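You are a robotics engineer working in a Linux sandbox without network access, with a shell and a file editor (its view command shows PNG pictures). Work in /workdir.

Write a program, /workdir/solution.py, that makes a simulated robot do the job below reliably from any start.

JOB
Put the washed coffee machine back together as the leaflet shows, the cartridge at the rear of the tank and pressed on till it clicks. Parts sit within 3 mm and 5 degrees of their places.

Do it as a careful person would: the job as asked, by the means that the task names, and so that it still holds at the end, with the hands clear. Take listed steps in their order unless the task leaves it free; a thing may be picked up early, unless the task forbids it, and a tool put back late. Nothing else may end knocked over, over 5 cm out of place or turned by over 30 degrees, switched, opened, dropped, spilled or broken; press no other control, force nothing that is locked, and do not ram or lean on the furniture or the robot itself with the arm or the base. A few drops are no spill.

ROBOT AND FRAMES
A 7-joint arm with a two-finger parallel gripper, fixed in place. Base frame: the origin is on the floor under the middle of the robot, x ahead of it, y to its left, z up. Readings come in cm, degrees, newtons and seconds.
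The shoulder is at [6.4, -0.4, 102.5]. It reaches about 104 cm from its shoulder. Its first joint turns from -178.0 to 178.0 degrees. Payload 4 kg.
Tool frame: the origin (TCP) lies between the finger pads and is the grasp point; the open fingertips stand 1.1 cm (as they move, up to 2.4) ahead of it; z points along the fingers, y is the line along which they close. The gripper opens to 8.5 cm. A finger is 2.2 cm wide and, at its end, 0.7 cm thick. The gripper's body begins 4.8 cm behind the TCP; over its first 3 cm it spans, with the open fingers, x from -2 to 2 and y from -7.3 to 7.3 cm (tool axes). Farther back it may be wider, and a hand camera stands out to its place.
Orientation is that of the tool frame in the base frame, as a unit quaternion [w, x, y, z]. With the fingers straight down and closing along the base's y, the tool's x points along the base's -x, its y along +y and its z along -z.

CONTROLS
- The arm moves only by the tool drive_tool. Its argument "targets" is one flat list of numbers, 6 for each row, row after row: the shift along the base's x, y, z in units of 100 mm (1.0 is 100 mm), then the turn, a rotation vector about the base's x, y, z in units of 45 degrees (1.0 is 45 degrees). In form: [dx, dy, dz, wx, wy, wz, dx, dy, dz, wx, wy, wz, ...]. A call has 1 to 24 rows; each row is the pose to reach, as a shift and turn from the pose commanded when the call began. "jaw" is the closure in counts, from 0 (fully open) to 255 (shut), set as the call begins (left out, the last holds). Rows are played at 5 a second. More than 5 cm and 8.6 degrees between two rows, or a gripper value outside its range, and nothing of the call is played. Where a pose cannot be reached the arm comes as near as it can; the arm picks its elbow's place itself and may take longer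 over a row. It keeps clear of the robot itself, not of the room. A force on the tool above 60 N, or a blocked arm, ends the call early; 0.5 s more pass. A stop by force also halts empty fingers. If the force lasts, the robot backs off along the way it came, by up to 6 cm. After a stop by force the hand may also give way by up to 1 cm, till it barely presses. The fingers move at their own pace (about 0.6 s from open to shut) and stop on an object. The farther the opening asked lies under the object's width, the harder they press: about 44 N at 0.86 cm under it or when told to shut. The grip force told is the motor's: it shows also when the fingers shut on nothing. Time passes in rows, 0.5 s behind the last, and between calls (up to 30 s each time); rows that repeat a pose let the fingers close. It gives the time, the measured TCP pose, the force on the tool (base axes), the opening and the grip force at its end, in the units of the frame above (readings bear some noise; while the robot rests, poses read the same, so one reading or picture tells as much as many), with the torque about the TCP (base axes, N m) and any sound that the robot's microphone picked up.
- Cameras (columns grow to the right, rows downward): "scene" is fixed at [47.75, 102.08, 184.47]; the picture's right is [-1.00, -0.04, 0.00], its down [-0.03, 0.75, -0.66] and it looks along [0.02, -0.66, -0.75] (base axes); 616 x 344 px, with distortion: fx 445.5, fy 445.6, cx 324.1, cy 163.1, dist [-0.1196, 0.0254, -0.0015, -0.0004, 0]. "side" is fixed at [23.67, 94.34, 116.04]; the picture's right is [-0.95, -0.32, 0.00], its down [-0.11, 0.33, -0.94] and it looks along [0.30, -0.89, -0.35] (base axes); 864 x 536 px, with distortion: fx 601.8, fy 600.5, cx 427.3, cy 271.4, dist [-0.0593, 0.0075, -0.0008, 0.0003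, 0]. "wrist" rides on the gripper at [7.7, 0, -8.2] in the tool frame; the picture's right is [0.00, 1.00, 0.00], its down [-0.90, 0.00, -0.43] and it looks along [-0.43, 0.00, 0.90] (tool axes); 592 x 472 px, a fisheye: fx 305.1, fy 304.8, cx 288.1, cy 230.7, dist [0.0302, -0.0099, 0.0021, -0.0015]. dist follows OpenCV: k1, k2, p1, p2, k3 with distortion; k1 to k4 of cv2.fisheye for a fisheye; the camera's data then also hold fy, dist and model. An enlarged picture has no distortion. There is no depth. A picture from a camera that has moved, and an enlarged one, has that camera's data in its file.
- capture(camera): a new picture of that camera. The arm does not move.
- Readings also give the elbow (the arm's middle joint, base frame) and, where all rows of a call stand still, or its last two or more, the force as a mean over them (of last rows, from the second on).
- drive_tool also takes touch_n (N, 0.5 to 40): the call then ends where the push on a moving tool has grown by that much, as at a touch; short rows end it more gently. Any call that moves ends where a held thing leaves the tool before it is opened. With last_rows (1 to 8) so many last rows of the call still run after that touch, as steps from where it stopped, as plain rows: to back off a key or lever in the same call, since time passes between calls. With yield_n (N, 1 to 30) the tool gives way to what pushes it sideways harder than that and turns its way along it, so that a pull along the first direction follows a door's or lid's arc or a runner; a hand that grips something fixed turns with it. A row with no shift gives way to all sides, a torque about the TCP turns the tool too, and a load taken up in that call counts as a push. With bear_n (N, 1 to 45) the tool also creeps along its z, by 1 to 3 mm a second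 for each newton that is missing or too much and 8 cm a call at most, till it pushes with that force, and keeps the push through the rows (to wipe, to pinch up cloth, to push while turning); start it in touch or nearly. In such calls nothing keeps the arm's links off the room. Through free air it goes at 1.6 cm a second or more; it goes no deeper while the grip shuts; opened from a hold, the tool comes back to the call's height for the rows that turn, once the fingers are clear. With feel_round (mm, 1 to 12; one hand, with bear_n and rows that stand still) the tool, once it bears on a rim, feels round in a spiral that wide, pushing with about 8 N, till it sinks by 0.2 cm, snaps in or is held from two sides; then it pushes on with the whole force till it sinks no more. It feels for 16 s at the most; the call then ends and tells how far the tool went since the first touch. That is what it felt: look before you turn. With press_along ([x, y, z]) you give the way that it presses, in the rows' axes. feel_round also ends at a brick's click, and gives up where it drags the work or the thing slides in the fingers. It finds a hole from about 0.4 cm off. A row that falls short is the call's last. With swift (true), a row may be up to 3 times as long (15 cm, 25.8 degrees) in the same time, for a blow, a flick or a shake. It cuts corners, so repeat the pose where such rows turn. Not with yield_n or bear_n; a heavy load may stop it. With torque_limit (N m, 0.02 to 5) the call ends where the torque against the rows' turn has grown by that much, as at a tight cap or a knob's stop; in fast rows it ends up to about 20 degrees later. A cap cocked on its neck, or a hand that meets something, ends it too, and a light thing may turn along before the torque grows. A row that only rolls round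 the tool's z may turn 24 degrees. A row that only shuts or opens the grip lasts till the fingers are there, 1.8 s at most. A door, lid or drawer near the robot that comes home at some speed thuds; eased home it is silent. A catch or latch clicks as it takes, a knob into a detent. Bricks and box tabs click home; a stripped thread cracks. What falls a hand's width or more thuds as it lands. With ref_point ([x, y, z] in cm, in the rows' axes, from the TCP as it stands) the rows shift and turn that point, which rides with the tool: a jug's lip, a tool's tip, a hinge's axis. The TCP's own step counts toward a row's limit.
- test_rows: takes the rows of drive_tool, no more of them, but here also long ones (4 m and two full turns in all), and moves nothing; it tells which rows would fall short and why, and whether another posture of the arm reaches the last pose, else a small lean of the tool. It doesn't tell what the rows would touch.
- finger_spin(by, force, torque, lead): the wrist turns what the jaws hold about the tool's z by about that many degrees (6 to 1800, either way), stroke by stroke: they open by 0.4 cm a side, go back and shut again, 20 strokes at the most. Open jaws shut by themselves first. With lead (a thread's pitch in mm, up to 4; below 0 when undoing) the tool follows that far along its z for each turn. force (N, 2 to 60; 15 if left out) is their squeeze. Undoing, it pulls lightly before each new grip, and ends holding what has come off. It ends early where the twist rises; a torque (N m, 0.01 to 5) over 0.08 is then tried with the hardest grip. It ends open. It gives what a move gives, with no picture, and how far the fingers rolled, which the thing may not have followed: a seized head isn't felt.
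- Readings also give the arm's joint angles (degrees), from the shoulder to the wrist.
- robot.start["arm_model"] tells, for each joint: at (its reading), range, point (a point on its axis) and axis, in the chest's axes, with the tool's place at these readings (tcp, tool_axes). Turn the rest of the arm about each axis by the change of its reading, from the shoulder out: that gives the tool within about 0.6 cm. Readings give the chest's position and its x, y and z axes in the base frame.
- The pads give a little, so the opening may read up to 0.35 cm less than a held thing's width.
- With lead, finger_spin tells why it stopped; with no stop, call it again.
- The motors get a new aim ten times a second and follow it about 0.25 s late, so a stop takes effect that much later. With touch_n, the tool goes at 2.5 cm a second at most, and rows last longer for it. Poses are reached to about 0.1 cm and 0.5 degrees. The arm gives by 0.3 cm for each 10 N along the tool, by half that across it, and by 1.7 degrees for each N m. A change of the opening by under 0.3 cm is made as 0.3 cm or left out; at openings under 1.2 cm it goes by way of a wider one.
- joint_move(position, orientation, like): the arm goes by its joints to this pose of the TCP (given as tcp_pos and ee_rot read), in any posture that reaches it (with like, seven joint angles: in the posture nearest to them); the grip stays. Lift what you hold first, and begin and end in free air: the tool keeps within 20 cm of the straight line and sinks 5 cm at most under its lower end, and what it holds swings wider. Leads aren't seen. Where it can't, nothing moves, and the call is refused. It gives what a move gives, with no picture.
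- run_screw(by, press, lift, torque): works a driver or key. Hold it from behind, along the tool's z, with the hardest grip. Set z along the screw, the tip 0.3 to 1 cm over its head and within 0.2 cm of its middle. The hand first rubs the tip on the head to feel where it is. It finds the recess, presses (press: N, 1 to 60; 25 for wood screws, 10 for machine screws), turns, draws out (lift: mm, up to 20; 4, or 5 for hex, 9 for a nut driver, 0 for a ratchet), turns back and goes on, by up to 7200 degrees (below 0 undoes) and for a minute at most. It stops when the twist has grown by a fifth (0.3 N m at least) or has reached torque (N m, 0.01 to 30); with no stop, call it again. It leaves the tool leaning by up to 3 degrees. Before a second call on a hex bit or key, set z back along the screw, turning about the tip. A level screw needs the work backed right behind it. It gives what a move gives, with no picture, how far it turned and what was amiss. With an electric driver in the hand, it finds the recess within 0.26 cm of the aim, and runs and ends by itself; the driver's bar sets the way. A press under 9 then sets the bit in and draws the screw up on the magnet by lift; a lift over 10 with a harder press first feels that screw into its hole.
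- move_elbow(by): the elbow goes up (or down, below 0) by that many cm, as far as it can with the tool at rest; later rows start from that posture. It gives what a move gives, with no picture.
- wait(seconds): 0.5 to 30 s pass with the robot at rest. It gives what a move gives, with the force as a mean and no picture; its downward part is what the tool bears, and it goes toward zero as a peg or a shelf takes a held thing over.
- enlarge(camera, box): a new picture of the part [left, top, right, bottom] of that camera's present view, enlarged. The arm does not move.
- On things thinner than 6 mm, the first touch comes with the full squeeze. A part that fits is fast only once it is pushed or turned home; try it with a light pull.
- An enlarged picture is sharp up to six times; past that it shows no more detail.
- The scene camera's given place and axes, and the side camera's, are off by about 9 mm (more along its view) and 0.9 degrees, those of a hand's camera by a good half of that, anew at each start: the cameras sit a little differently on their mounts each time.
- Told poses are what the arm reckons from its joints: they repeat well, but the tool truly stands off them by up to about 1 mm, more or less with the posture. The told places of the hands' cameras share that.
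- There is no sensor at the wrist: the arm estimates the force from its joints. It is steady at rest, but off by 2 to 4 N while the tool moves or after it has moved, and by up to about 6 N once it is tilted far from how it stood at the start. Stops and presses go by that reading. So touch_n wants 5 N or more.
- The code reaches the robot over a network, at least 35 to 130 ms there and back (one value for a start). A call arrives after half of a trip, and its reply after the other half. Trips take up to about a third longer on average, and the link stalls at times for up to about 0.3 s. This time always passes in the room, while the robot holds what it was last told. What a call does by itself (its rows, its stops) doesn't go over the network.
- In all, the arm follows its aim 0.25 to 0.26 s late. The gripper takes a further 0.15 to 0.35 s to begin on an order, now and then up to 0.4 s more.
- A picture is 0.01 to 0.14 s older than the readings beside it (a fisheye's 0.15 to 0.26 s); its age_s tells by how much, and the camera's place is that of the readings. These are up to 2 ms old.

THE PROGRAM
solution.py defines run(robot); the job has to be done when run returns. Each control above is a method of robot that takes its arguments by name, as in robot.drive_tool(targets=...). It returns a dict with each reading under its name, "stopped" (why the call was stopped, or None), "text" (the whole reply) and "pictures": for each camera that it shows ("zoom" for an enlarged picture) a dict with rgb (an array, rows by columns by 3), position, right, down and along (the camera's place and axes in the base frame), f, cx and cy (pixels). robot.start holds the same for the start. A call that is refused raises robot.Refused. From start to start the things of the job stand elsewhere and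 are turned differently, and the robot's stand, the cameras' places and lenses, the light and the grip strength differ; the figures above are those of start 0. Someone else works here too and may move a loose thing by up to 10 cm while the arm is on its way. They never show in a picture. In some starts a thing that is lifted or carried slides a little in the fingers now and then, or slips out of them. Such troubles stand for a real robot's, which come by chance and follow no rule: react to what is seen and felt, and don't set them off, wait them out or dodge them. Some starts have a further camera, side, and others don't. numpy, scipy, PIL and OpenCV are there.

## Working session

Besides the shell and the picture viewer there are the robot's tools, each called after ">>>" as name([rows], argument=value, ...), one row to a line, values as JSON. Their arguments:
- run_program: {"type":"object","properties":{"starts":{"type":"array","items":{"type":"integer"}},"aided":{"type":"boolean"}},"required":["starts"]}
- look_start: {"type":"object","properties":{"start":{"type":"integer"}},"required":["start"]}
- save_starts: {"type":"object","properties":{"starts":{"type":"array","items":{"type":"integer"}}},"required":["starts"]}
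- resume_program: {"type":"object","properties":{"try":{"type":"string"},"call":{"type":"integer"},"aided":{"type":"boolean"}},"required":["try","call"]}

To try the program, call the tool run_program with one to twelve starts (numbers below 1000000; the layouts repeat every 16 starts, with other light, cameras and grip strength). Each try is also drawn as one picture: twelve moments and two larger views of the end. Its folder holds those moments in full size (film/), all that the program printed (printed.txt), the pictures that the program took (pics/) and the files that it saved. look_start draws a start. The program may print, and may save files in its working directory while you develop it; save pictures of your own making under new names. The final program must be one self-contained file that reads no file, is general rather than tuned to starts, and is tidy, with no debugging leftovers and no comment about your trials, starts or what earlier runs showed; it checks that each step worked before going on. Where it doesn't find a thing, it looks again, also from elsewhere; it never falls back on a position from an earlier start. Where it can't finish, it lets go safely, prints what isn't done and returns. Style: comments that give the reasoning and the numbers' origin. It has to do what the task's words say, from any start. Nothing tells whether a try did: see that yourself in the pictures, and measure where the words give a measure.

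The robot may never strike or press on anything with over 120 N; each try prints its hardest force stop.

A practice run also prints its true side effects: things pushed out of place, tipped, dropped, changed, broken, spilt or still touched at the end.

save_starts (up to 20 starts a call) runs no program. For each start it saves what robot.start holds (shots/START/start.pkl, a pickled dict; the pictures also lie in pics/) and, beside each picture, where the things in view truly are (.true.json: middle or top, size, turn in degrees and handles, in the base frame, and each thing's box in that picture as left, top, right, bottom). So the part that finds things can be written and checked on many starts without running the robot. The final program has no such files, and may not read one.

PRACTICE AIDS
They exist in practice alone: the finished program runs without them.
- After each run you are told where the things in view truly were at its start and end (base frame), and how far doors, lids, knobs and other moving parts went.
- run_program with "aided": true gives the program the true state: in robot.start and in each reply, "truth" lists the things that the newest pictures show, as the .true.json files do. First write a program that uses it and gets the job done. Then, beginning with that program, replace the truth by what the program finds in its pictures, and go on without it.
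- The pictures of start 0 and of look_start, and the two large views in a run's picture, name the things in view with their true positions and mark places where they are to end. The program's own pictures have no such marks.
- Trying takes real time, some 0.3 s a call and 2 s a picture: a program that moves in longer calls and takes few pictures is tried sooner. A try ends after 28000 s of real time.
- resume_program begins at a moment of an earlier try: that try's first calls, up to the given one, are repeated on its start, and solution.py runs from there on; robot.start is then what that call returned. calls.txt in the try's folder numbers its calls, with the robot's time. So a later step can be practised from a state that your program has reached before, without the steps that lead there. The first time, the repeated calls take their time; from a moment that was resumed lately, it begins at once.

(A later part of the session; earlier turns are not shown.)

```bash
cd /workdir && cat src/g_look.py
```

```text
from f_plan import *


# ----------------------------------------------------------------------------------------
# Looking about.
# ----------------------------------------------------------------------------------------
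# A thing that is there shows its colour on half its surface or more.
COLOURED = 0.4
# A push that has grown by this much (N) on the way down means that something is in the way.
BUMP = 12.0


def upright(model, pose):
    """A level frame under a body's middle, to turn it about."""
    return shift(*apply(pose, model.middle)[:2], apply(pose, model.points)[:, 2].min())


def offset(model, a, b, turns=1):
    """How far apart two poses of a model are: its middle (cm) and its turn (degrees)."""
    angle = np.linalg.norm(rotvec(a @ inv(b))) if turns else angle_between(a[:3, 2], b[:3, 2])
    return np.linalg.norm(apply(a, model.middle) - apply(b, model.middle)), angle


class Lookout:
    """Carries the hand about, and keeps the scene true to what the wrist camera shows."""

    def __init__(self, robot):
        self.arm = Arm(robot)
        self.scene = Scene(find_table(robot.start['pictures']))
        self.camera = Camera(robot, self.arm.pose, self.scene.table)
        # The part in the hand, the tool's pose in its frame, and the width it is held by.
        self.held, self.grip, self.width = None, None, None
        # Things that have to be looked for, each with the point where it was last.
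        self.lost = {}
        # For each part, its poses in the frames of the holders that it may have slipped into.
        self.holders = {name: {} for name in PARTS}
        # For each thing, the poses where it seemed to be till a closer look.
        self.mirages = {name: [] for name in PARTS}
        # The parts whose ends have yet to be told apart, and whether the hand has met something.
        self.untold, self.bumped = set(), False

    # ------------------------------------------------------------------ getting about
    def balls(self, opening=None):
        balls = hand_balls(round(opening or self.arm.opening, 1))
        if self.held:
            points = apply(inv(self.grip), PARTS[self.held].model.surface(200)[0])
            balls = np.concatenate([balls, np.column_stack([points, np.full(len(points), 0.1)])])
        return balls

    def in_hand(self):
        return [(PARTS[self.held].model, self.arm.pose @ inv(self.grip))] if self.held else []

    def feel_held(self):
        """Notices by the fingers' opening that the part has slipped out."""
        if self.held and self.arm.opening < max(self.width - 0.6, 0.08):
            (model, pose), name = self.in_hand()[0], self.held
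            self.held, self.lost[name] = None, apply(pose, model.middle)
            self.arm.open_to(self.width + 0.3)
            raise Trouble(f'the {name} has slipped out of the fingers')

    @property
    def least(self):
        """How high the hand passes over the bare table. A part is carried low, so that it doesn't
        fall far if it slips. Else the hand stays over the loose parts (12 cm), and till the leaflet
        is found over that too (26 cm)."""
        return self.scene.height + (29 if 'leaflet' not in self.scene.poses else 3 if self.held and not self.lost else 13)

    def travel(self, goal, opening=None, watch=()):
        """Goes up, over and, by feel, down to a pose. Before it goes down it sets the fingers and
        checks that the things in `watch` are still in their places."""
        arm, may_rise = self.arm, True
        hands = [self.balls(width) for width in (np.linspace(arm.opening, opening, 4) if opening else [None])]
        # The arm picks its elbow's place as it rises, so the swing is worked out again up there.
        for legs_left in range(8, -1, -1):
            way = route(arm, self.scene, goal, hands, self.least, may_rise and legs_left, self.held, legs_left > 3)
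            if way is None:
                self.scene.failed.append(goal)
                arm.glide(shift(0, 0, 2) @ arm.pose if self.held else arm.pose @ shift(0, 0, -2), touch_n=BUMP)
                raise Trouble('there is no free way for the arm')
            up, angles, down = way
            if len(up) > 1:
                may_rise = arm.play(paced(up))
            else:
                may_rise = arm.swing(angles, arm.forward(angles[-1:])[0] if down is None else down[0])
            self.feel_held()
            if arm.stopped or not (may_rise or len(up) > 1):
                raise self.bump(goal, f'the arm was stopped on its way: {arm.stopped or "out of reach"}')
            if len(up) == 1 and down is not None:
                break
        if opening:
            arm.open_to(opening)
            if arm.opening > opening + 0.4:
                arm.open_to(arm.opening + 1)
                raise self.bump(goal, 'there is something between the fingers')
        if watch:
            self.confirm(watch)
        if not arm.play([*paced(down), goal] if len(down) > 1 else [goal], touch_n=BUMP):
            self.feel_held()
            arm.glide(shift(0, 0, 2) @ arm.pose)
            raise self.bump(goal, 'the hand met something on its way down')
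        self.feel_held()

    def bump(self, goal, message):
        """The trouble of a hand that didn't get to its goal. Things near it are then in doubt."""
        self.scene.failed.append(goal)
        self.bumped = True
        for name, pose in self.scene.poses.items():
            if name not in self.scene.bases and np.linalg.norm((pose - self.arm.pose)[:2, 3]) < 25:
                self.lose(name)
        return Trouble(message)

    def view(self, middle, radius):
        return self.camera.view(self.arm.pose, self.arm.opening, middle, radius)

    def look_from(self, target, distance, radius, cost):
        """A view of a target from the best place at that distance; `cost` rates poses and lines of sight."""
        opening = None if self.held else FULL_OPENING
        for distance in distance + np.arange(0, 25, 6):
            poses, strain, sights = viewpoints(self.arm, self.scene, self.camera, target, distance, self.balls(opening))
            low = self.scene.too_low(placed(poses, self.balls(opening)), self.least)
            if len(poses):
                best = np.argmin(strain + cost(poses, sights) + low)
                self.travel(poses[best], opening if self.arm.opening < 8 else None)
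                return self.view(target, radius)
        raise Trouble('there is no place to look from')

    def look_down(self, target, distance, radius):
        return self.look_from(target, distance, radius, lambda poses, sights: angle_between(sights, -Z) / 20)

    def look_round(self, target, distance, radius, count, earlier=(), apart=40):
        """The earlier views and so many more, from sides that far apart (degrees) and with the hand turned differently."""
        views = list(earlier)

        def sameness(poses, sights):
            cost = angle_between(sights, -Z) / 40
            if views:
                sides = np.min([angle_between(sights, target - view.pose[:3, 3]) for view in views], 0)
                turns = np.min([angle_between(poses[:, :3, 1], view.tool[:3, 1]) for view in views], 0)
                cost = cost - 2.5 * (np.minimum(sides / apart, 1) + np.minimum(turns / 70, 1))
            return cost

        for _ in range(count):
            views.append(self.look_from(target, distance, radius, sameness))
        return views

    def sweep(self, depth=-9):
        """Five views along the table, that far behind its middle line, and one towards its back."""
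        table = self.scene.table
        start = np.sign(apply(inv(table), self.arm.pose[:3, 3])[0] or 1)
        shots = [((start * x, depth, 0), 54, 28, -Z) for x in (44, 22, 0, -22, -44)] + [((5, 15, 8), 62, 45, (0, 0.6, -0.8))]
        return [self.look_from(apply(table, target), distance, radius, lambda poses, sights: (
            angle_between(sights, table[:3, :3] @ way) / 12 + angle_between(poses[:, :3, 1], table[:3, 0]) / 40))
            for target, distance, radius, way in shots]

    # ------------------------------------------------------------------ finding things
    def guess(self, name, pose=None, loose=1.0):
        """A thing, with what is in it, as it may have moved on the table or in its holder."""
        scene, model = self.scene, PARTS[name].model
        known = scene.poses.get(name, pose)
        pose = known if pose is None else pose
        bodies = [(model, pose)] + [(body, pose @ inv(known) @ place) for body, place in scene.bodies(scene.group(name)[1:])]
        if scene.bases.get(name) == 'block':
            return Guess(bodies, [0.2, 0.2, 0.02, 4, 4, 20 * bool(PARTS[name].turns)], shift(apply(pose, 1.4 * Z)))
        if name in scene.bases:
            return Guess(bodies, [0.3, 0.3, 0.3, 3, 3, 5 * bool(PARTS[name].turns)], upright(model, pose))
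        spin = min(8, 50 / model.reach) * loose
        if name in scene.perched:
            return Guess(bodies, [0.6 * loose] * 3 + [spin] * 3, pose @ shift(model.middle))
        if name == 'scoop' and 'block' in scene.poses and PARTS['block'].model.distance(
                apply(inv(scene.poses['block']) @ pose, model.points)).min() < 0.3:
            # Its bowl may lie on the block's foot, 0.4 cm up, with the tip of its handle on the table.
            return Guess(bodies, [loose, loose, 0, 3, 3, spin], shift(pose[:3, 3]))
        return Guess(bodies, [loose, loose, 0, 0, 0, spin], upright(model, pose))

    def others(self, name):
        """The bodies that may hide a thing."""
        groups = [part for thing in (name, *self.lost) for part in self.scene.group(thing)]
        return self.scene.bodies(without=groups) + self.in_hand()

    def proof(self, views, guess, others, least=SURE):
        """How much speaks for a fitted guess: 0 unless a view has most of it, and its edges and
        colour are there; else the more, the more of its edges are."""
        model, pose = guess.bodies[0]
        points = apply(pose, model.surface(60)[0])
        if (guess.support < least or max(view.shows(points).mean() for view in views) < 0.6
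                or colour_support(views, guess.bodies[0], others + guess.bodies[1:]) < COLOURED):
            return 0
        return (guess.support - SEEN) * np.sqrt(guess.count)

    def find(self, name, views, around, radius, rests, least=SURE):
        """Searches the views for a thing, and enters it in the scene if it is there. It is taken to be
        on the table in one of these rests or, if none are given, to lie anyhow on other things."""
        scene, part, others = self.scene, PARTS[name], self.others(name)
        model, tried, most, best = part.model, [], 0, None
        scene.perched = scene.perched - {name} if rests else scene.perched | {name}

        def among(pose, poses):
            return any(np.less(offset(model, pose, other, part.turns), (1.2, 15)).all() for other in poses)

        for rough in (search(views, part, rests, around, radius, scene.table) if rests
                      else search_anyhow(views, part, around, radius, others, scene.height)):
            points = apply(rough, model.surface(60)[0])
            if among(rough, tried) or any(
                    np.mean(body.distance(apply(inv(place), points)) < 0) > 0.2 for body, place in others):
                continue
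            # The block's ends differ only by what stands in it.
            for pose in rough @ (part.likenesses() if scene.group(name)[1:] else np.eye(4)[None]):
                guess = self.guess(name, pose)
                # A fit that is half way there is given more steps.
                for _ in range(3):
                    before = guess.support
                    fit(views, [guess], others, max(0.9, model.reach / 18))
                    if not max(0.33, before + 0.03) < guess.support < 0.7:
                        break
                proof = self.proof(views, guess, others, least)
                if proof > most and not among(guess.pose, self.mirages[name]):
                    most, best = proof, guess.pose
            tried += [rough, guess.pose]
            if len(tried) >= (8 if most else 24) * (1 if rests else 3):
                break
        if most:
            scene.move(name, best @ inv(scene.poses.setdefault(name, best)))
            self.lost.pop(name, None)
            if part.mark:
                self.untold.add(name)
        return bool(most)

    def find_again(self, name, views, around, radius, rests):
        """Finds a lost thing. In one view a small part can be mistaken for the edges of others, so
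        unless it is just where it was, it has to be found in two closer views from other sides too."""
        scene, part = self.scene, PARTS[name]
        before = scene.poses.get(name)
        for view in views:
            view.known, view.maps = self.others(name), {}
        for _ in range(3):
            if not self.find(name, views, around, radius, rests):
                break
            pose = scene.poses[name]
            if name not in ORDER or (before is not None and np.less(offset(part.model, before, pose, part.turns), (0.4, 6)).all()):
                return True
            self.lost[name] = middle = apply(pose, part.model.middle)
            close = self.look_round(middle, 24 + part.model.reach, 4 + part.model.reach, 2, views[:1], 35 if rests else 18)[1:]
            # Close up, faint inner edges count too, so less support has to do.
            if self.find(name, close, middle, 0, rests, least=0.49):
                return True
            self.mirages[name].append(scene.remove(name))
        return False

    def find_in_holder(self, name, views):
        """Checks whether a part is in a place that it was taken from or was being put into."""
        scene = self.scene
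        for base, place in self.holders[name].items():
            scene.poses[name], scene.bases[name] = scene.poses[base] @ place, base
            others = self.others(name)
            guess = refine(views, self.guess(name), others, 0.5)
            if self.proof(views, guess, others):
                scene.poses[name] = guess.pose
                del self.lost[name]
                return True
            scene.remove(name)
        return False

    def tell_ends(self, name):
        """Looks at the mark of a part whose ends are much alike, and turns its pose round if need be:
        in light and shade alike, the tank's spigot is redder than its floor by 0.1 or more, and so is the
        outlet's nozzle than its socket. Where the mark can't be seen, as in a tank on its side, the ends
        stay untold."""
        model, pose = self.scene.bodies([name])[0]
        points, face = model.surface(4000)
        marked = np.flatnonzero(model.colours[face] == PARTS[name].mark)
        points, face = points[marked], face[marked]
        flip = shift(model.middle) @ turn(Z, 180) @ shift(-model.middle)
        middle, distance, eyes = apply(pose, model.middle), 28, []

        def visible(eye, pose):
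            local = apply(inv(pose), eye)
            seen = (model.normals[face] @ unit(local - points.mean(0)) > 0.2) & ~model.hides(local, points)
            for body, place in self.others(name):
                seen &= ~body.hides(apply(inv(place), eye), apply(inv(place) @ pose, points))
            return seen

        def hidden(poses, sights):
            ways, index = np.unique(np.round(sights, 2), axis=0, return_inverse=True)
            counts = np.array([min(visible(middle - distance * way, pose @ end).sum() for end in (np.eye(4), flip))
                               for way in ways])
            again = sum(angle_between(sights, middle - eye) < 15 for eye in eyes)
            return 6 * (1 - counts / max(counts.max(), 1))[index] + 3 * again

        for _ in range(3):
            view = self.look_from(middle, distance, model.reach + 2, hidden)
            eyes.append(view.pose[:3, 3])
            self.refit(name, [view])
            tones_seen = []
            for end in (self.scene.poses[name], self.scene.poses[name] @ flip):
                spots = apply(end, points[visible(eyes[-1], end)])
                spots = spots[view.shows(spots)]
                tones_seen.append(sample(view.tone, view.pixels(spots)[None])[0, :, 1].mean() if len(spots) else np.nan)
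            if abs(tones_seen[0] - tones_seen[1]) > 0.07:
                self.scene.poses[name] = self.scene.poses[name] @ (flip if tones_seen[0] < tones_seen[1] else np.eye(4))
                self.untold.remove(name)
                return

    def refit(self, name, views, spread=0.6):
        """Corrects a thing's pose by these views; tells how far it was off (cm)."""
        guess, before = refine(views, self.guess(name, loose=0.5), self.others(name), spread), self.scene.poses[name]
        if guess.count < 55:
            # Next to nothing of it is in view, so the pictures tell nothing.
            return 0
        if guess.support < SEEN:
            self.lose(name)
            raise Trouble(f'the {name} is not where it was')
        self.scene.move(name, guess.motion)
        far, angle = offset(PARTS[name].model, before, guess.pose, PARTS[name].turns)
        return far + np.radians(angle) * PARTS[name].model.reach

    def lose(self, name):
        """Marks a thing as lost, and for a part in a holder that one too."""
        scene = self.scene
        for thing in filter(None, (scene.bases.get(name), name)):
            self.lost[thing] = apply(scene.poses[thing], PARTS[thing].model.middle)

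    def confirm(self, names):
        """Checks, from where the hand is, those of these things that it has well in view, and in
        one wide picture the other loose things beside which it is to go down."""
        scene, eye = self.scene, self.arm.pose @ self.camera.on_tool
        names = dict.fromkeys(scene.bases.get(name, name) for name in names)
        for name in names:
            model, pose = scene.bodies([name])[0]
            middle = apply(pose, model.middle)
            if angle_between(apply(inv(eye), middle), Z) < 40 and self.refit(
                    name, [self.view(middle, model.reach + 3)], 0.8) > 1.2:
                raise Trouble(f'the {name} has been moved')
        wide = self.view(apply(eye, 10 * Z), 99)
        for name in [name for name in scene.poses if name not in (*names, *scene.bases, 'leaflet')]:
            (model, pose), others, guess = scene.bodies([name])[0], self.others(name), self.guess(name, loose=0.3)
            near = np.linalg.norm((pose - self.arm.pose)[:2, 3]) < 22 + model.reach
            if near and wide.nears((model, pose)) and wide.shows(apply(pose, model.surface(60)[0]), others).mean() > 0.5:
                fit([wide], [guess], others, 0.25)
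                # Where a thing has gone, shadows and the like bear out a quarter of its edges at the most.
                if guess.count > 40 and guess.support < 0.28:
                    self.lose(name)
                    raise Trouble(f'the {name} is not where it was')

    def survey(self):
        """Finds all the things, and with them how the camera sits on its mount."""
        scene, middle = self.scene, self.scene.table[:3, 3]
        scene.poses, scene.bases, self.lost = {}, {}, {}
        views = self.sweep()
        for name in ('leaflet', 'machine'):
            if not self.find(name, views, middle, 70, PARTS[name].rests[:1]):
                self.lost[name] = middle
        self.find_lost()
        close = self.calibrate()
        # The pipe and the tube dry in the block, and are looked for as one with it.
        scene.poses.update(block=np.eye(4), pipe=BLOCK_HOLES['pipe'], tube=BLOCK_HOLES['tube'])
        scene.bases.update(pipe='block', tube='block')
        for name in ['block'] + [name for name in ORDER if name not in scene.bases]:
            if not self.find(name, views, middle, 70, PARTS[name].rests[:1]):
                self.lost[name] = middle
        # All the things together, seen from near and far, give the mount more exactly still.
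        names = [name for name in scene.poses if name not in (*scene.bases, *self.lost)]
        guesses = [self.guess(name, loose=0.5) for name in names]
        fit(views + close, guesses, [], 0.25, calibrate=True)
        for name, guess in zip(names, guesses):
            scene.move(name, guess.motion)
        scene.table[2, 3] = scene.poses['machine'][2, 3]
        edges = Guess([(TABLE_TOP, scene.table)], [2, 2, 0, 0, 0, 2], scene.table)
        fit(views, [edges], scene.bodies(), 2.0)
        if edges.support > SEEN:
            scene.table[:] = edges.pose

    def calibrate(self):
        """Fits the camera's mount to five views of the machine, and returns these."""
        scene = self.scene
        for _ in range(3):
            views = self.look_round(apply(scene.poses['machine'], 8 * Z), 36, 17, 5)
            guess = Guess(scene.bodies(['machine']), [1, 1, 0, 0, 0, 3], scene.poses['machine'])
            fit(views, [guess], [], 0.8, calibrate=True)
            # Had it been moved in between, no one pose would suit nearly all of its edges.
            if guess.support > 0.7:
                scene.table[2, 3] = guess.pose[2, 3]
                scene.poses['machine'] = guess.pose
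                return views
            self.camera.mount = np.eye(4)
            self.lost['machine'] = guess.pose[:3, 3]
            self.find_lost()
        raise Trouble("the machine's pictures don't agree with each other")

    def look_for(self, name, around):
        """Looks for a thing on the table round its last place, from above and from two sides; then on
        top of what stands there; then all over the table and the machine. Tells whether it is found."""
        scene, part, reach = self.scene, PARTS[name], PARTS[name].model.reach

        def on_things(place, apart):
            middle = place + 12 * Z
            return name in ORDER and self.find_again(name, self.look_round(middle, 38, 17, 3, apart=apart), middle, 15, [])

        def on_table(depth):
            return self.find_again(name, self.sweep(depth), scene.table[:3, 3], 70, part.rests)

        views = [self.look_down(around, 38 + reach, 16 + reach)]
        if self.find_in_holder(name, views) or self.find_again(name, views, around, 14, part.rests):
            return True
        views = self.look_round(around, 44, 26, 2, views)
        # Only steep views show the inside of the tank, only slanted ones what lies under the basket.
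        return (self.find_in_holder(name, views) or self.find_again(name, views, around, 24, part.rests)
                or on_things(around, 20) or on_table(-14)
                or on_things(scene.poses.get('machine', scene.table)[:3, 3], 45) or on_table(6))

    def find_lost(self):
        scene = self.scene
        while self.lost:
            name, around = next(iter(self.lost.items()))
            if name in scene.bases:
                around, base = scene.poses[name][:3, 3], scene.bases[name]
                self.holders[name][base] = inv(scene.poses[base]) @ scene.remove(name)
            self.mirages[name] = []
            if not self.look_for(name, np.r_[around[:2], scene.height]):
                del self.lost[name]
                scene.remove(name)
                if name != 'leaflet':
                    raise Missing(f'the {name} is nowhere to be seen')
```

```bash
cd /workdir && cat src/h_job.py
```

```text
from g_look import *


# ----------------------------------------------------------------------------------------
# The job.
# ----------------------------------------------------------------------------------------
# The force reading is off by up to 4 N in motion, so a touch counts from this much (N) on.
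TOUCH = 7.0
# Steps of a quarter centimetre (cm a row): the arm runs on by one and a quarter after a touch, 10 N.
CREEP = 0.25
# A part waits this far (cm) over the rim of its seat while the camera lines it up.
HOVER = 1.2
# The job allows 0.3 cm and 5 degrees; this leaves room for the camera's error.
WITHIN = (0.21, 3.7)


class Job(Lookout):
    def __init__(self, robot):
        super().__init__(robot)
        self.surveyed = self.reviewed = self.clicked = False
        # For each part in the machine that has been checked: whether it sits well.
        self.checked = {}
        # How often each part has missed its seat, and how often it has been set right there.
        self.misses, self.mends = dict.fromkeys(ORDER, 0), dict.fromkeys(ORDER, 0)

    # ------------------------------------------------------------------ seats
    def in_machine(self, name):
        return self.scene.bases.get(name) == 'machine'

    def seat(self, name):
        """Where a part is to go: its place in the machine, moved as its carrier stands off its own."""
        poses, part = self.scene.poses, PARTS[name]
        pose = poses['machine'] @ part.seat
        if not self.in_machine(part.carrier):
            return pose
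        carrier = PARTS[part.carrier]
        entry = apply(part.seat, part.rim * Z)
        origin = apply(poses[part.carrier] @ inv(carrier.seat), entry) if carrier.turns else apply(
            poses[part.carrier], (0, 0, entry[2] - carrier.seat[2, 3]))
        towards = poses[part.carrier if carrier.turns else 'machine'][:3, 0]
        if name == 'outlet arm':
            towards = apply(poses['basket lid'], 3.7 * Z) - origin
        return shift(*origin[:2], pose[2, 3]) @ turn(Z, heading(towards))

    def target(self, name):
        """Where a part is to end: if it has the room, half way from its carrier's middle to its own
        place in the machine, so that the two parts' errors don't add up."""
        return line(self.seat(name), self.scene.poses['machine'] @ PARTS[name].seat, 3)[int(PARTS[name].loose)]

    def station_pose(self, name, station):
        if station.base == 'block':
            return self.scene.poses['block'] @ inv(station.planner.block) @ station.pose
        return self.seat(name) if station.base else station.pose

    def settle(self, name, views):
        """Measures where a seated part stands, within the play that its seat leaves it."""
        part = PARTS[name]
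        seat = self.scene.poses['machine'] @ self.holders[name]['machine']
        far, lean, spin = part.play
        guess = refine(views, Guess([(part.model, seat)], [far, far, 0, lean, lean, spin * bool(part.turns)], seat),
                       self.others(name), 0.3)
        moved = inv(seat) @ guess.pose
        if guess.support > SURE and np.all(np.abs(np.r_[moved[:3, 3], rotvec(moved)]) < 2 * guess.give + 0.1):
            self.scene.poses[name] = guess.pose
            return guess.support
        return 0

    # ------------------------------------------------------------------ the part in the hand
    def refit_held(self, view):
        """Corrects how the part sits in the hand. The pads centre it between them; it can only
        slide along them and swing about the line along which they close. The camera sees a slide
        towards itself poorly, so the part is taken to have stayed unless it clearly hasn't."""
        (model, pose), pads = self.in_hand()[0], self.arm.pose @ shift(0, 0, fingertip(self.arm.opening) - 0.6)
        others = self.scene.bodies()
        best = Guess([(model, pose)], [0.03, 0.03, 0.03, 0.3, 0.5, 0.4], pads)
        fit([view], [best], others, 0.1)
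        for drop, swing in itertools.product((0, 0.6), (0, -8, 8, -18, 18)):
            start = shift(0, 0, -drop) @ pads @ turn(Y, swing) @ inv(pads) @ pose
            guess = Guess([(model, start)], [0.2, 0.04, 0.2, 1, 3, 1.5], pads)
            fit([view], [guess], others, 0.35)
            if guess.support > best.support + 0.04:
                best = guess
            if best.support > 0.65:
                break
        if best.support > 0.35:
            self.grip = inv(best.pose) @ self.arm.pose
        return best.support

    # ------------------------------------------------------------------ taking
    def grasp(self, name):
        """Shuts the fingers on a part; returns the station that it is at."""
        arm, scene, model = self.arm, self.scene, PARTS[name].model
        station, pose, tool, width, grip = Planner(arm, scene, name).next_step(self.seat(name), name not in self.untold)
        aim = inv(scene.poses[name]) @ tool
        try:
            self.travel(tool @ shift(0, 0, -station.approach), opened(width, station.gap), [name, 'machine'])
        except Trouble:
            scene.failed.append(tool)
            raise
        # It is looked at twice more on the way in, as it may be moved at any time.
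        for back in (2.5, 0):
            middle = apply(scene.poses[name], model.middle)
            if self.refit(name, [self.view(middle, model.reach + 1.5)], 0.5) > 1.0:
                raise Trouble(f'the {name} has been moved')
            goal = scene.poses[name] @ aim
            beside = goal @ shift(0, 0, (inv(goal) @ arm.pose)[2, 3])
            rows = [*paced(line(arm.pose, beside, 2), 0.4), *paced(line(beside, goal @ shift(0, 0, -back), 2), 0.45)]
            arm.play(rows + rows[-1:], touch_n=TOUCH)
            short = -(inv(goal) @ arm.pose)[2, 3] - back
            if short > 0.3:
                arm.glide(goal @ shift(0, 0, -station.approach))
                raise self.bump(tool, f'the fingers met something {short:.1f} cm short of the {name}')
        arm.open_to(max(width - 1.2, 0))
        if not -0.45 < arm.opening - width < 0.35 or arm.opening < 0.08:
            felt = arm.opening
            self.let_go(width, station)
            self.lose(name)
            scene.failed.append(tool)
            raise Trouble(f'the fingers shut to {felt:.1f} cm on the {name}, not to {width:.1f}')
        # The pads centre the part between them, but along them it stays where it was seen.
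        miss = inv(goal) @ arm.pose
        self.grip, self.width = grip @ shift(miss[:3, 3] * [1, 0, 1]) @ turn(Y, rotvec(miss)[1]), arm.opening
        return station

    def take(self, name):
        arm, scene, model = self.arm, self.scene, PARTS[name].model
        if name in self.untold:
            self.tell_ends(name)
        try:
            station = self.grasp(name)
        except NoGrip:
            # A fresh look may show more room round it.
            self.lose(name)
            raise
        if station.base == 'block':
            self.holders[name]['block'] = inv(scene.poses['block']) @ scene.poses[name]
        self.held, start, perched = name, arm.pose, name in scene.perched
        scene.remove(name)
        # The heaviest part weighs a few newtons; a pull far over that means that it is caught.
        arm.glide(shift(0, 0, station.depth + HOVER) @ start, 1.0, **({'touch_n': 20} if station.base or perched else {}))
        self.feel_held()
        if arm.stopped:
            arm.glide(start, 0.5, touch_n=BUMP)
            self.lost[name] = apply(self.in_hand()[0][1], model.middle)
            self.let_go(self.width, station)
            raise self.bump(start, f'the {name} is caught')
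        self.refit_held(self.view(apply(self.in_hand()[0][1], model.middle), model.reach + 1))

    def let_go(self, width, station):
        """Opens the fingers and draws them back along their length."""
        self.arm.open_to(opened(width, station.gap) + 0.1)
        self.held = None
        self.arm.glide(self.arm.pose @ shift(0, 0, -station.approach), 1.0)

    # ------------------------------------------------------------------ putting
    def put(self, name, to_seat):
        """Brings the held part to its seat, or to the next place on its way there."""
        arm, scene, width = self.arm, self.scene, self.width
        station, pose, tool, _, _ = Planner(arm, scene, name, (self.grip, width)).next_step(self.seat(name), to_seat)
        fall = (pose - station.pose)[2, 3]
        likeness, roll = inv(station.pose) @ shift(0, 0, -fall) @ pose, inv(pose @ self.grip) @ tool

        def tool_at(height):
            return shift(0, 0, height) @ self.station_pose(name, station) @ likeness @ self.grip @ roll

        hover = station.depth + HOVER
        if station.base:
            self.holders[name][station.base] = inv(scene.poses[station.base]) @ station.pose @ likeness
        try:
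            self.travel(tool_at(hover), watch=[station.base or 'machine'])
        except Trouble:
            scene.failed.append(tool)
            raise
        for _ in range(3):
            self.line_up(name, station)
            miss = inv(tool_at(hover)) @ arm.pose
            far, angle = np.linalg.norm(miss[:3, 3]), np.linalg.norm(rotvec(miss))
            if far > 2 or angle > 12:
                raise Trouble(f'the {name} is {far:.1f} cm and {angle:.0f} degrees off its line')
            arm.glide(tool_at(hover), 0.5)
            if far < 0.3 and angle < 1.5:
                break
        clicks, pressed_on = arm.clicks, name == 'cartridge' and station.base == 'machine'
        left = self.lower(name, station, tool_at, fall)
        if left or (pressed_on and not self.press(clicks)):
            self.misses[name] += 1
            arm.glide(tool_at(hover), 1.0, touch_n=20)
            message = f'the {name} stops {left:.1f} cm short' if left else "the cartridge doesn't click"
            if station.base == 'block':
                self.lose('block')
            raise Trouble(message) if station.base else self.bump(tool, message)
        self.held, scene.poses[name] = None, self.station_pose(name, station) @ likeness
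        if station.base:
            self.holders[name][station.base] = inv(scene.poses[station.base]) @ scene.poses[name]
            scene.bases[name] = station.base
        if pressed_on:
            self.straighten()
        self.let_go(width, station)
        if station.tilts:
            self.lose(name)
        elif station.base != 'machine':
            model, pose = scene.bodies([name])[0]
            self.refit(name, [self.view(apply(pose, model.middle), model.reach + 2)])

    def line_up(self, name, station):
        """Measures the part in the hand and what it is to go into, in one picture."""
        model, pose = self.in_hand()[0]
        entry = apply(self.station_pose(name, station), station.depth * Z)
        view = self.view((entry + apply(pose, model.middle)) / 2, max(model.reach + 2, 7))
        if self.refit_held(view) < 0.35 and station.base:
            self.misses[name] += 1
            raise Trouble(f"the {name} isn't seen where it was in the hand")
        if station.base:
            self.refit(station.base, [view], 0.35)
        if station.base == 'machine':
            for guide in (PARTS[name].carrier, {'tank lid': 'pipe', 'outlet arm': 'basket lid'}.get(name)):
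                if self.in_machine(guide):
                    self.settle(guide, [view])

    def sink(self, name, station, tool_at, fall, aside):
        """Lowers the part till it touches, that far aside of its line."""
        arm, seating, lead = self.arm, station.base == 'machine', np.zeros(3)
        if name == 'tank lid' and seating:
            # The pipe may lean by half a centimetre; the lid's hole fetches it and sets it upright.
            lead[:2] = (apply(self.scene.poses['pipe'], 11.7 * Z) - self.seat(name)[:3, 3])[:2]
        near = fall + min(PARTS[name].rim / 2, 0.5)
        way = [shift(aside + lead * np.clip((height - 1.0) / 0.8, 0, 1)) @ tool_at(height)
               for height in np.r_[np.arange((arm.pose - tool_at(0))[2, 3], near, -CREEP), near]]
        if arm.play(way, touch_n=TOUCH):
            # The last millimetres go slowly, and only as far past the seat as its height may be wrong:
            # a firm push would shake the parts under this one out of place.
            end = shift(aside) @ tool_at(fall or (-0.2 if seating else -0.5))
            end = self.target(name) @ inv(self.seat(name)) @ end if seating else end
            arm.play([*line(way[-1], end, 8), end], touch_n=TOUCH)

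    def lower(self, name, station, tool_at, fall):
        """Lowers the part by feel, and seeks the way in where it stops on a rim. Returns how far
        short it stays, 0 if it is home."""
        arm, seating = self.arm, station.base == 'machine'
        # Home and stuck are told apart a good half of the way up the rim; the cartridge has its last 0.8 cm pressed.
        slack = 0.3 if fall else min(0.6 * PARTS[name].rim, 0.7) if seating else 1.0
        slack += 0.8 * (name == 'cartridge' and seating)
        for attempt in range(9 if fall > 1 else 3 if station.base else 1):
            if not attempt:
                self.sink(name, station, tool_at, fall, np.zeros(3))
            elif fall > 1:
                # Feeling round would take the hand deeper than there is room, so spots on a spiral are tried.
                aside = 0.1 * np.sqrt(attempt) * radial(137.5 * attempt)
                arm.play([shift(0, 0, 0.6) @ arm.pose, shift(aside) @ tool_at(fall + left + 0.6)])
                self.sink(name, station, tool_at, fall, aside)
            else:
                arm.bear(9, feel_round=1 + 3 * attempt)
            self.feel_held()
            left = (arm.pose - tool_at(fall))[2, 3]
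            if left < slack:
                return 0
        return left

    def press(self, clicks):
        """Presses the cartridge on, step by step up to the 45 N of the hardest push fit, till it
        clicks. Half way it feels round, as it may stand on the spigot's edge."""
        arm, top = self.arm, self.arm.pose[2, 3]
        for force in (12, 17, 22, 27, 33, 39, 45):
            # Sinking by twice the spigot's height, the hand can only be sliding down the handle.
            if arm.clicks > clicks or top - arm.pose[2, 3] > 1.7:
                break
            arm.bear(force, **({'feel_round': 4} if force == 33 else {}))
        arm.bear(5)
        self.clicked = arm.clicks > clicks
        return self.clicked

    def straighten(self):
        """The cartridge rocks on its spigot and stays as it is left, so its top is moved over its foot."""
        for _ in range(4):
            self.settle('cartridge', [self.view(apply(self.scene.poses['cartridge'], 7.5 * Z), 3.5)])
            lean = 8.7 * self.scene.poses['cartridge'][:3, 2] * [1, 1, 0]
            if np.linalg.norm(lean) < 0.15:
                break
            self.arm.glide(shift(-lean) @ self.arm.pose, 0.3, touch_n=BUMP)
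            self.scene.poses['cartridge'] = self.seat('cartridge')

    # ------------------------------------------------------------------ checking
    def measure(self, name, views):
        """Fits a part in the machine both as seated and as lying anyhow; keeps the better pose.
        Returns its support and whether it is in its place."""
        part, scene = PARTS[name], self.scene
        support = self.settle(name, views)
        free = refine(views, self.guess(name), self.others(name), 0.5)
        # With more freedom a fit always does a little better, the more so the fewer edges it has.
        if free.support > max(support + 0.05 + 8 / (free.count + 10), SEEN):
            support, scene.poses[name] = free.support, free.pose
        far, angle = min((offset(part.model, scene.poses[name], self.target(name) @ likeness, part.turns)
                          for likeness in part.likenesses()), key=lambda off: off[1])
        # The pipe and the scoop lean in their sockets, which moves their middles by 0.2 cm.
        return support, far < WITHIN[0] + 0.2 * (name in ('pipe', 'scoop')) and angle < WITHIN[1]

    def sits(self, name):
        """Whether a part sits well: by a look from where the hand is or, in doubt, from all round."""
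        model, pose = self.scene.bodies([name])[0]
        support, placed_well = self.measure(name, [self.view(apply(pose, model.middle), model.reach + 2)])
        if support < GOOD or not placed_well:
            views = self.look_round(apply(pose, model.middle + model.half * Z), 26, model.reach + 4, 3)
            self.refit('machine', views)
            support, placed_well = self.measure(name, views)
        if support < SEEN:
            self.lose(name)
            raise Trouble(f'the {name} is not in its seat')
        return placed_well and (name != 'cartridge' or self.clicked)

    def review(self):
        """Looks the machine over from three sides, for parts that have come out of place."""
        views = self.look_round(apply(self.scene.poses['machine'], 13 * Z), 34, 17, 3)
        self.refit('machine', views)
        for name in filter(self.in_machine, ORDER):
            body = self.scene.bodies([name])[0]
            # A part that is mostly covered by now can't be judged again.
            if sum(len(view.edges(body, self.others(name))['points']) for view in views) > 150:
                support, self.checked[name] = self.measure(name, views)
                if support < SEEN:
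                    self.lose(name)
        self.bumped = False

    # ------------------------------------------------------------------ the steps
    def step(self):
        """Does the next thing that is to be done; tells whether there was one."""
        if not self.surveyed:
            self.survey()
            self.surveyed = True
        self.find_lost()
        self.checked = {name: well for name, well in self.checked.items() if self.in_machine(name)}
        name = next((name for name in ORDER if name not in self.checked), None)
        if self.checked and (self.bumped or not (name or self.reviewed)):
            self.review()
            self.reviewed = not name
        elif self.held:
            # After two misses the part is set down and taken again, for a grip that is known exactly.
            again = self.misses[self.held] % 3 == 2
            self.misses[self.held] += again
            self.put(self.held, to_seat=self.held == name and not again and name not in self.untold)
        elif name is None:
            return False
        elif not self.in_machine(name):
            self.take(name)
        elif (well := self.sits(name)) or self.mends[name] >= 2:
            self.checked[name] = well
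        else:
            self.mends[name] += 1
            print(f"The {name} doesn't sit well and is set right.")
            if name == 'cartridge' and self.clicked:
                station = self.grasp(name)
                self.straighten()
                self.let_go(self.width, station)
            else:
                self.take(name)
        return True

    def work(self):
        """Takes step after step. Each part is allowed thirty steps and eight troubles; having no grip counts as three."""
        troubles, steps = collections.Counter(), collections.Counter()
        while True:
            stage = len(self.checked)
            steps[stage] += 1
            if steps[stage] > 30 or troubles[stage] > 8:
                raise Trouble('trying again is of no use')
            try:
                if not self.step():
                    return
            except Missing:
                raise
            except Trouble as trouble:
                print(f'Trying again: {trouble}.')
                troubles[stage] += 3 if isinstance(trouble, NoGrip) else 1

    def stand_down(self):
        """Sets down what is in the hand and lifts the hand clear."""
        arm = self.arm
        with contextlib.suppress(Trouble):
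            if self.held:
                self.put(self.held, to_seat=False)
        with contextlib.suppress(Trouble):
            if self.held:
                # With no better place to be reached, it goes on whatever is under it.
                arm.glide(shift(0, 0, self.scene.height - arm.pose[2, 3]) @ arm.pose, 2 * CREEP, touch_n=TOUCH)
                arm.open_to(opened(self.width))
            arm.play(paced(arm.rise(arm.pose, 12)), touch_n=BUMP)


def run(robot):
    job = Job(robot)
    try:
        job.work()
    except Trouble as trouble:
        print(f'Stopping: {trouble}.')
        job.stand_down()
    open_steps = [name for name in ORDER if not job.checked.get(name)]
    print(f'Not done: {", ".join(open_steps)}.' if open_steps else 'The coffee machine is together again.')
```

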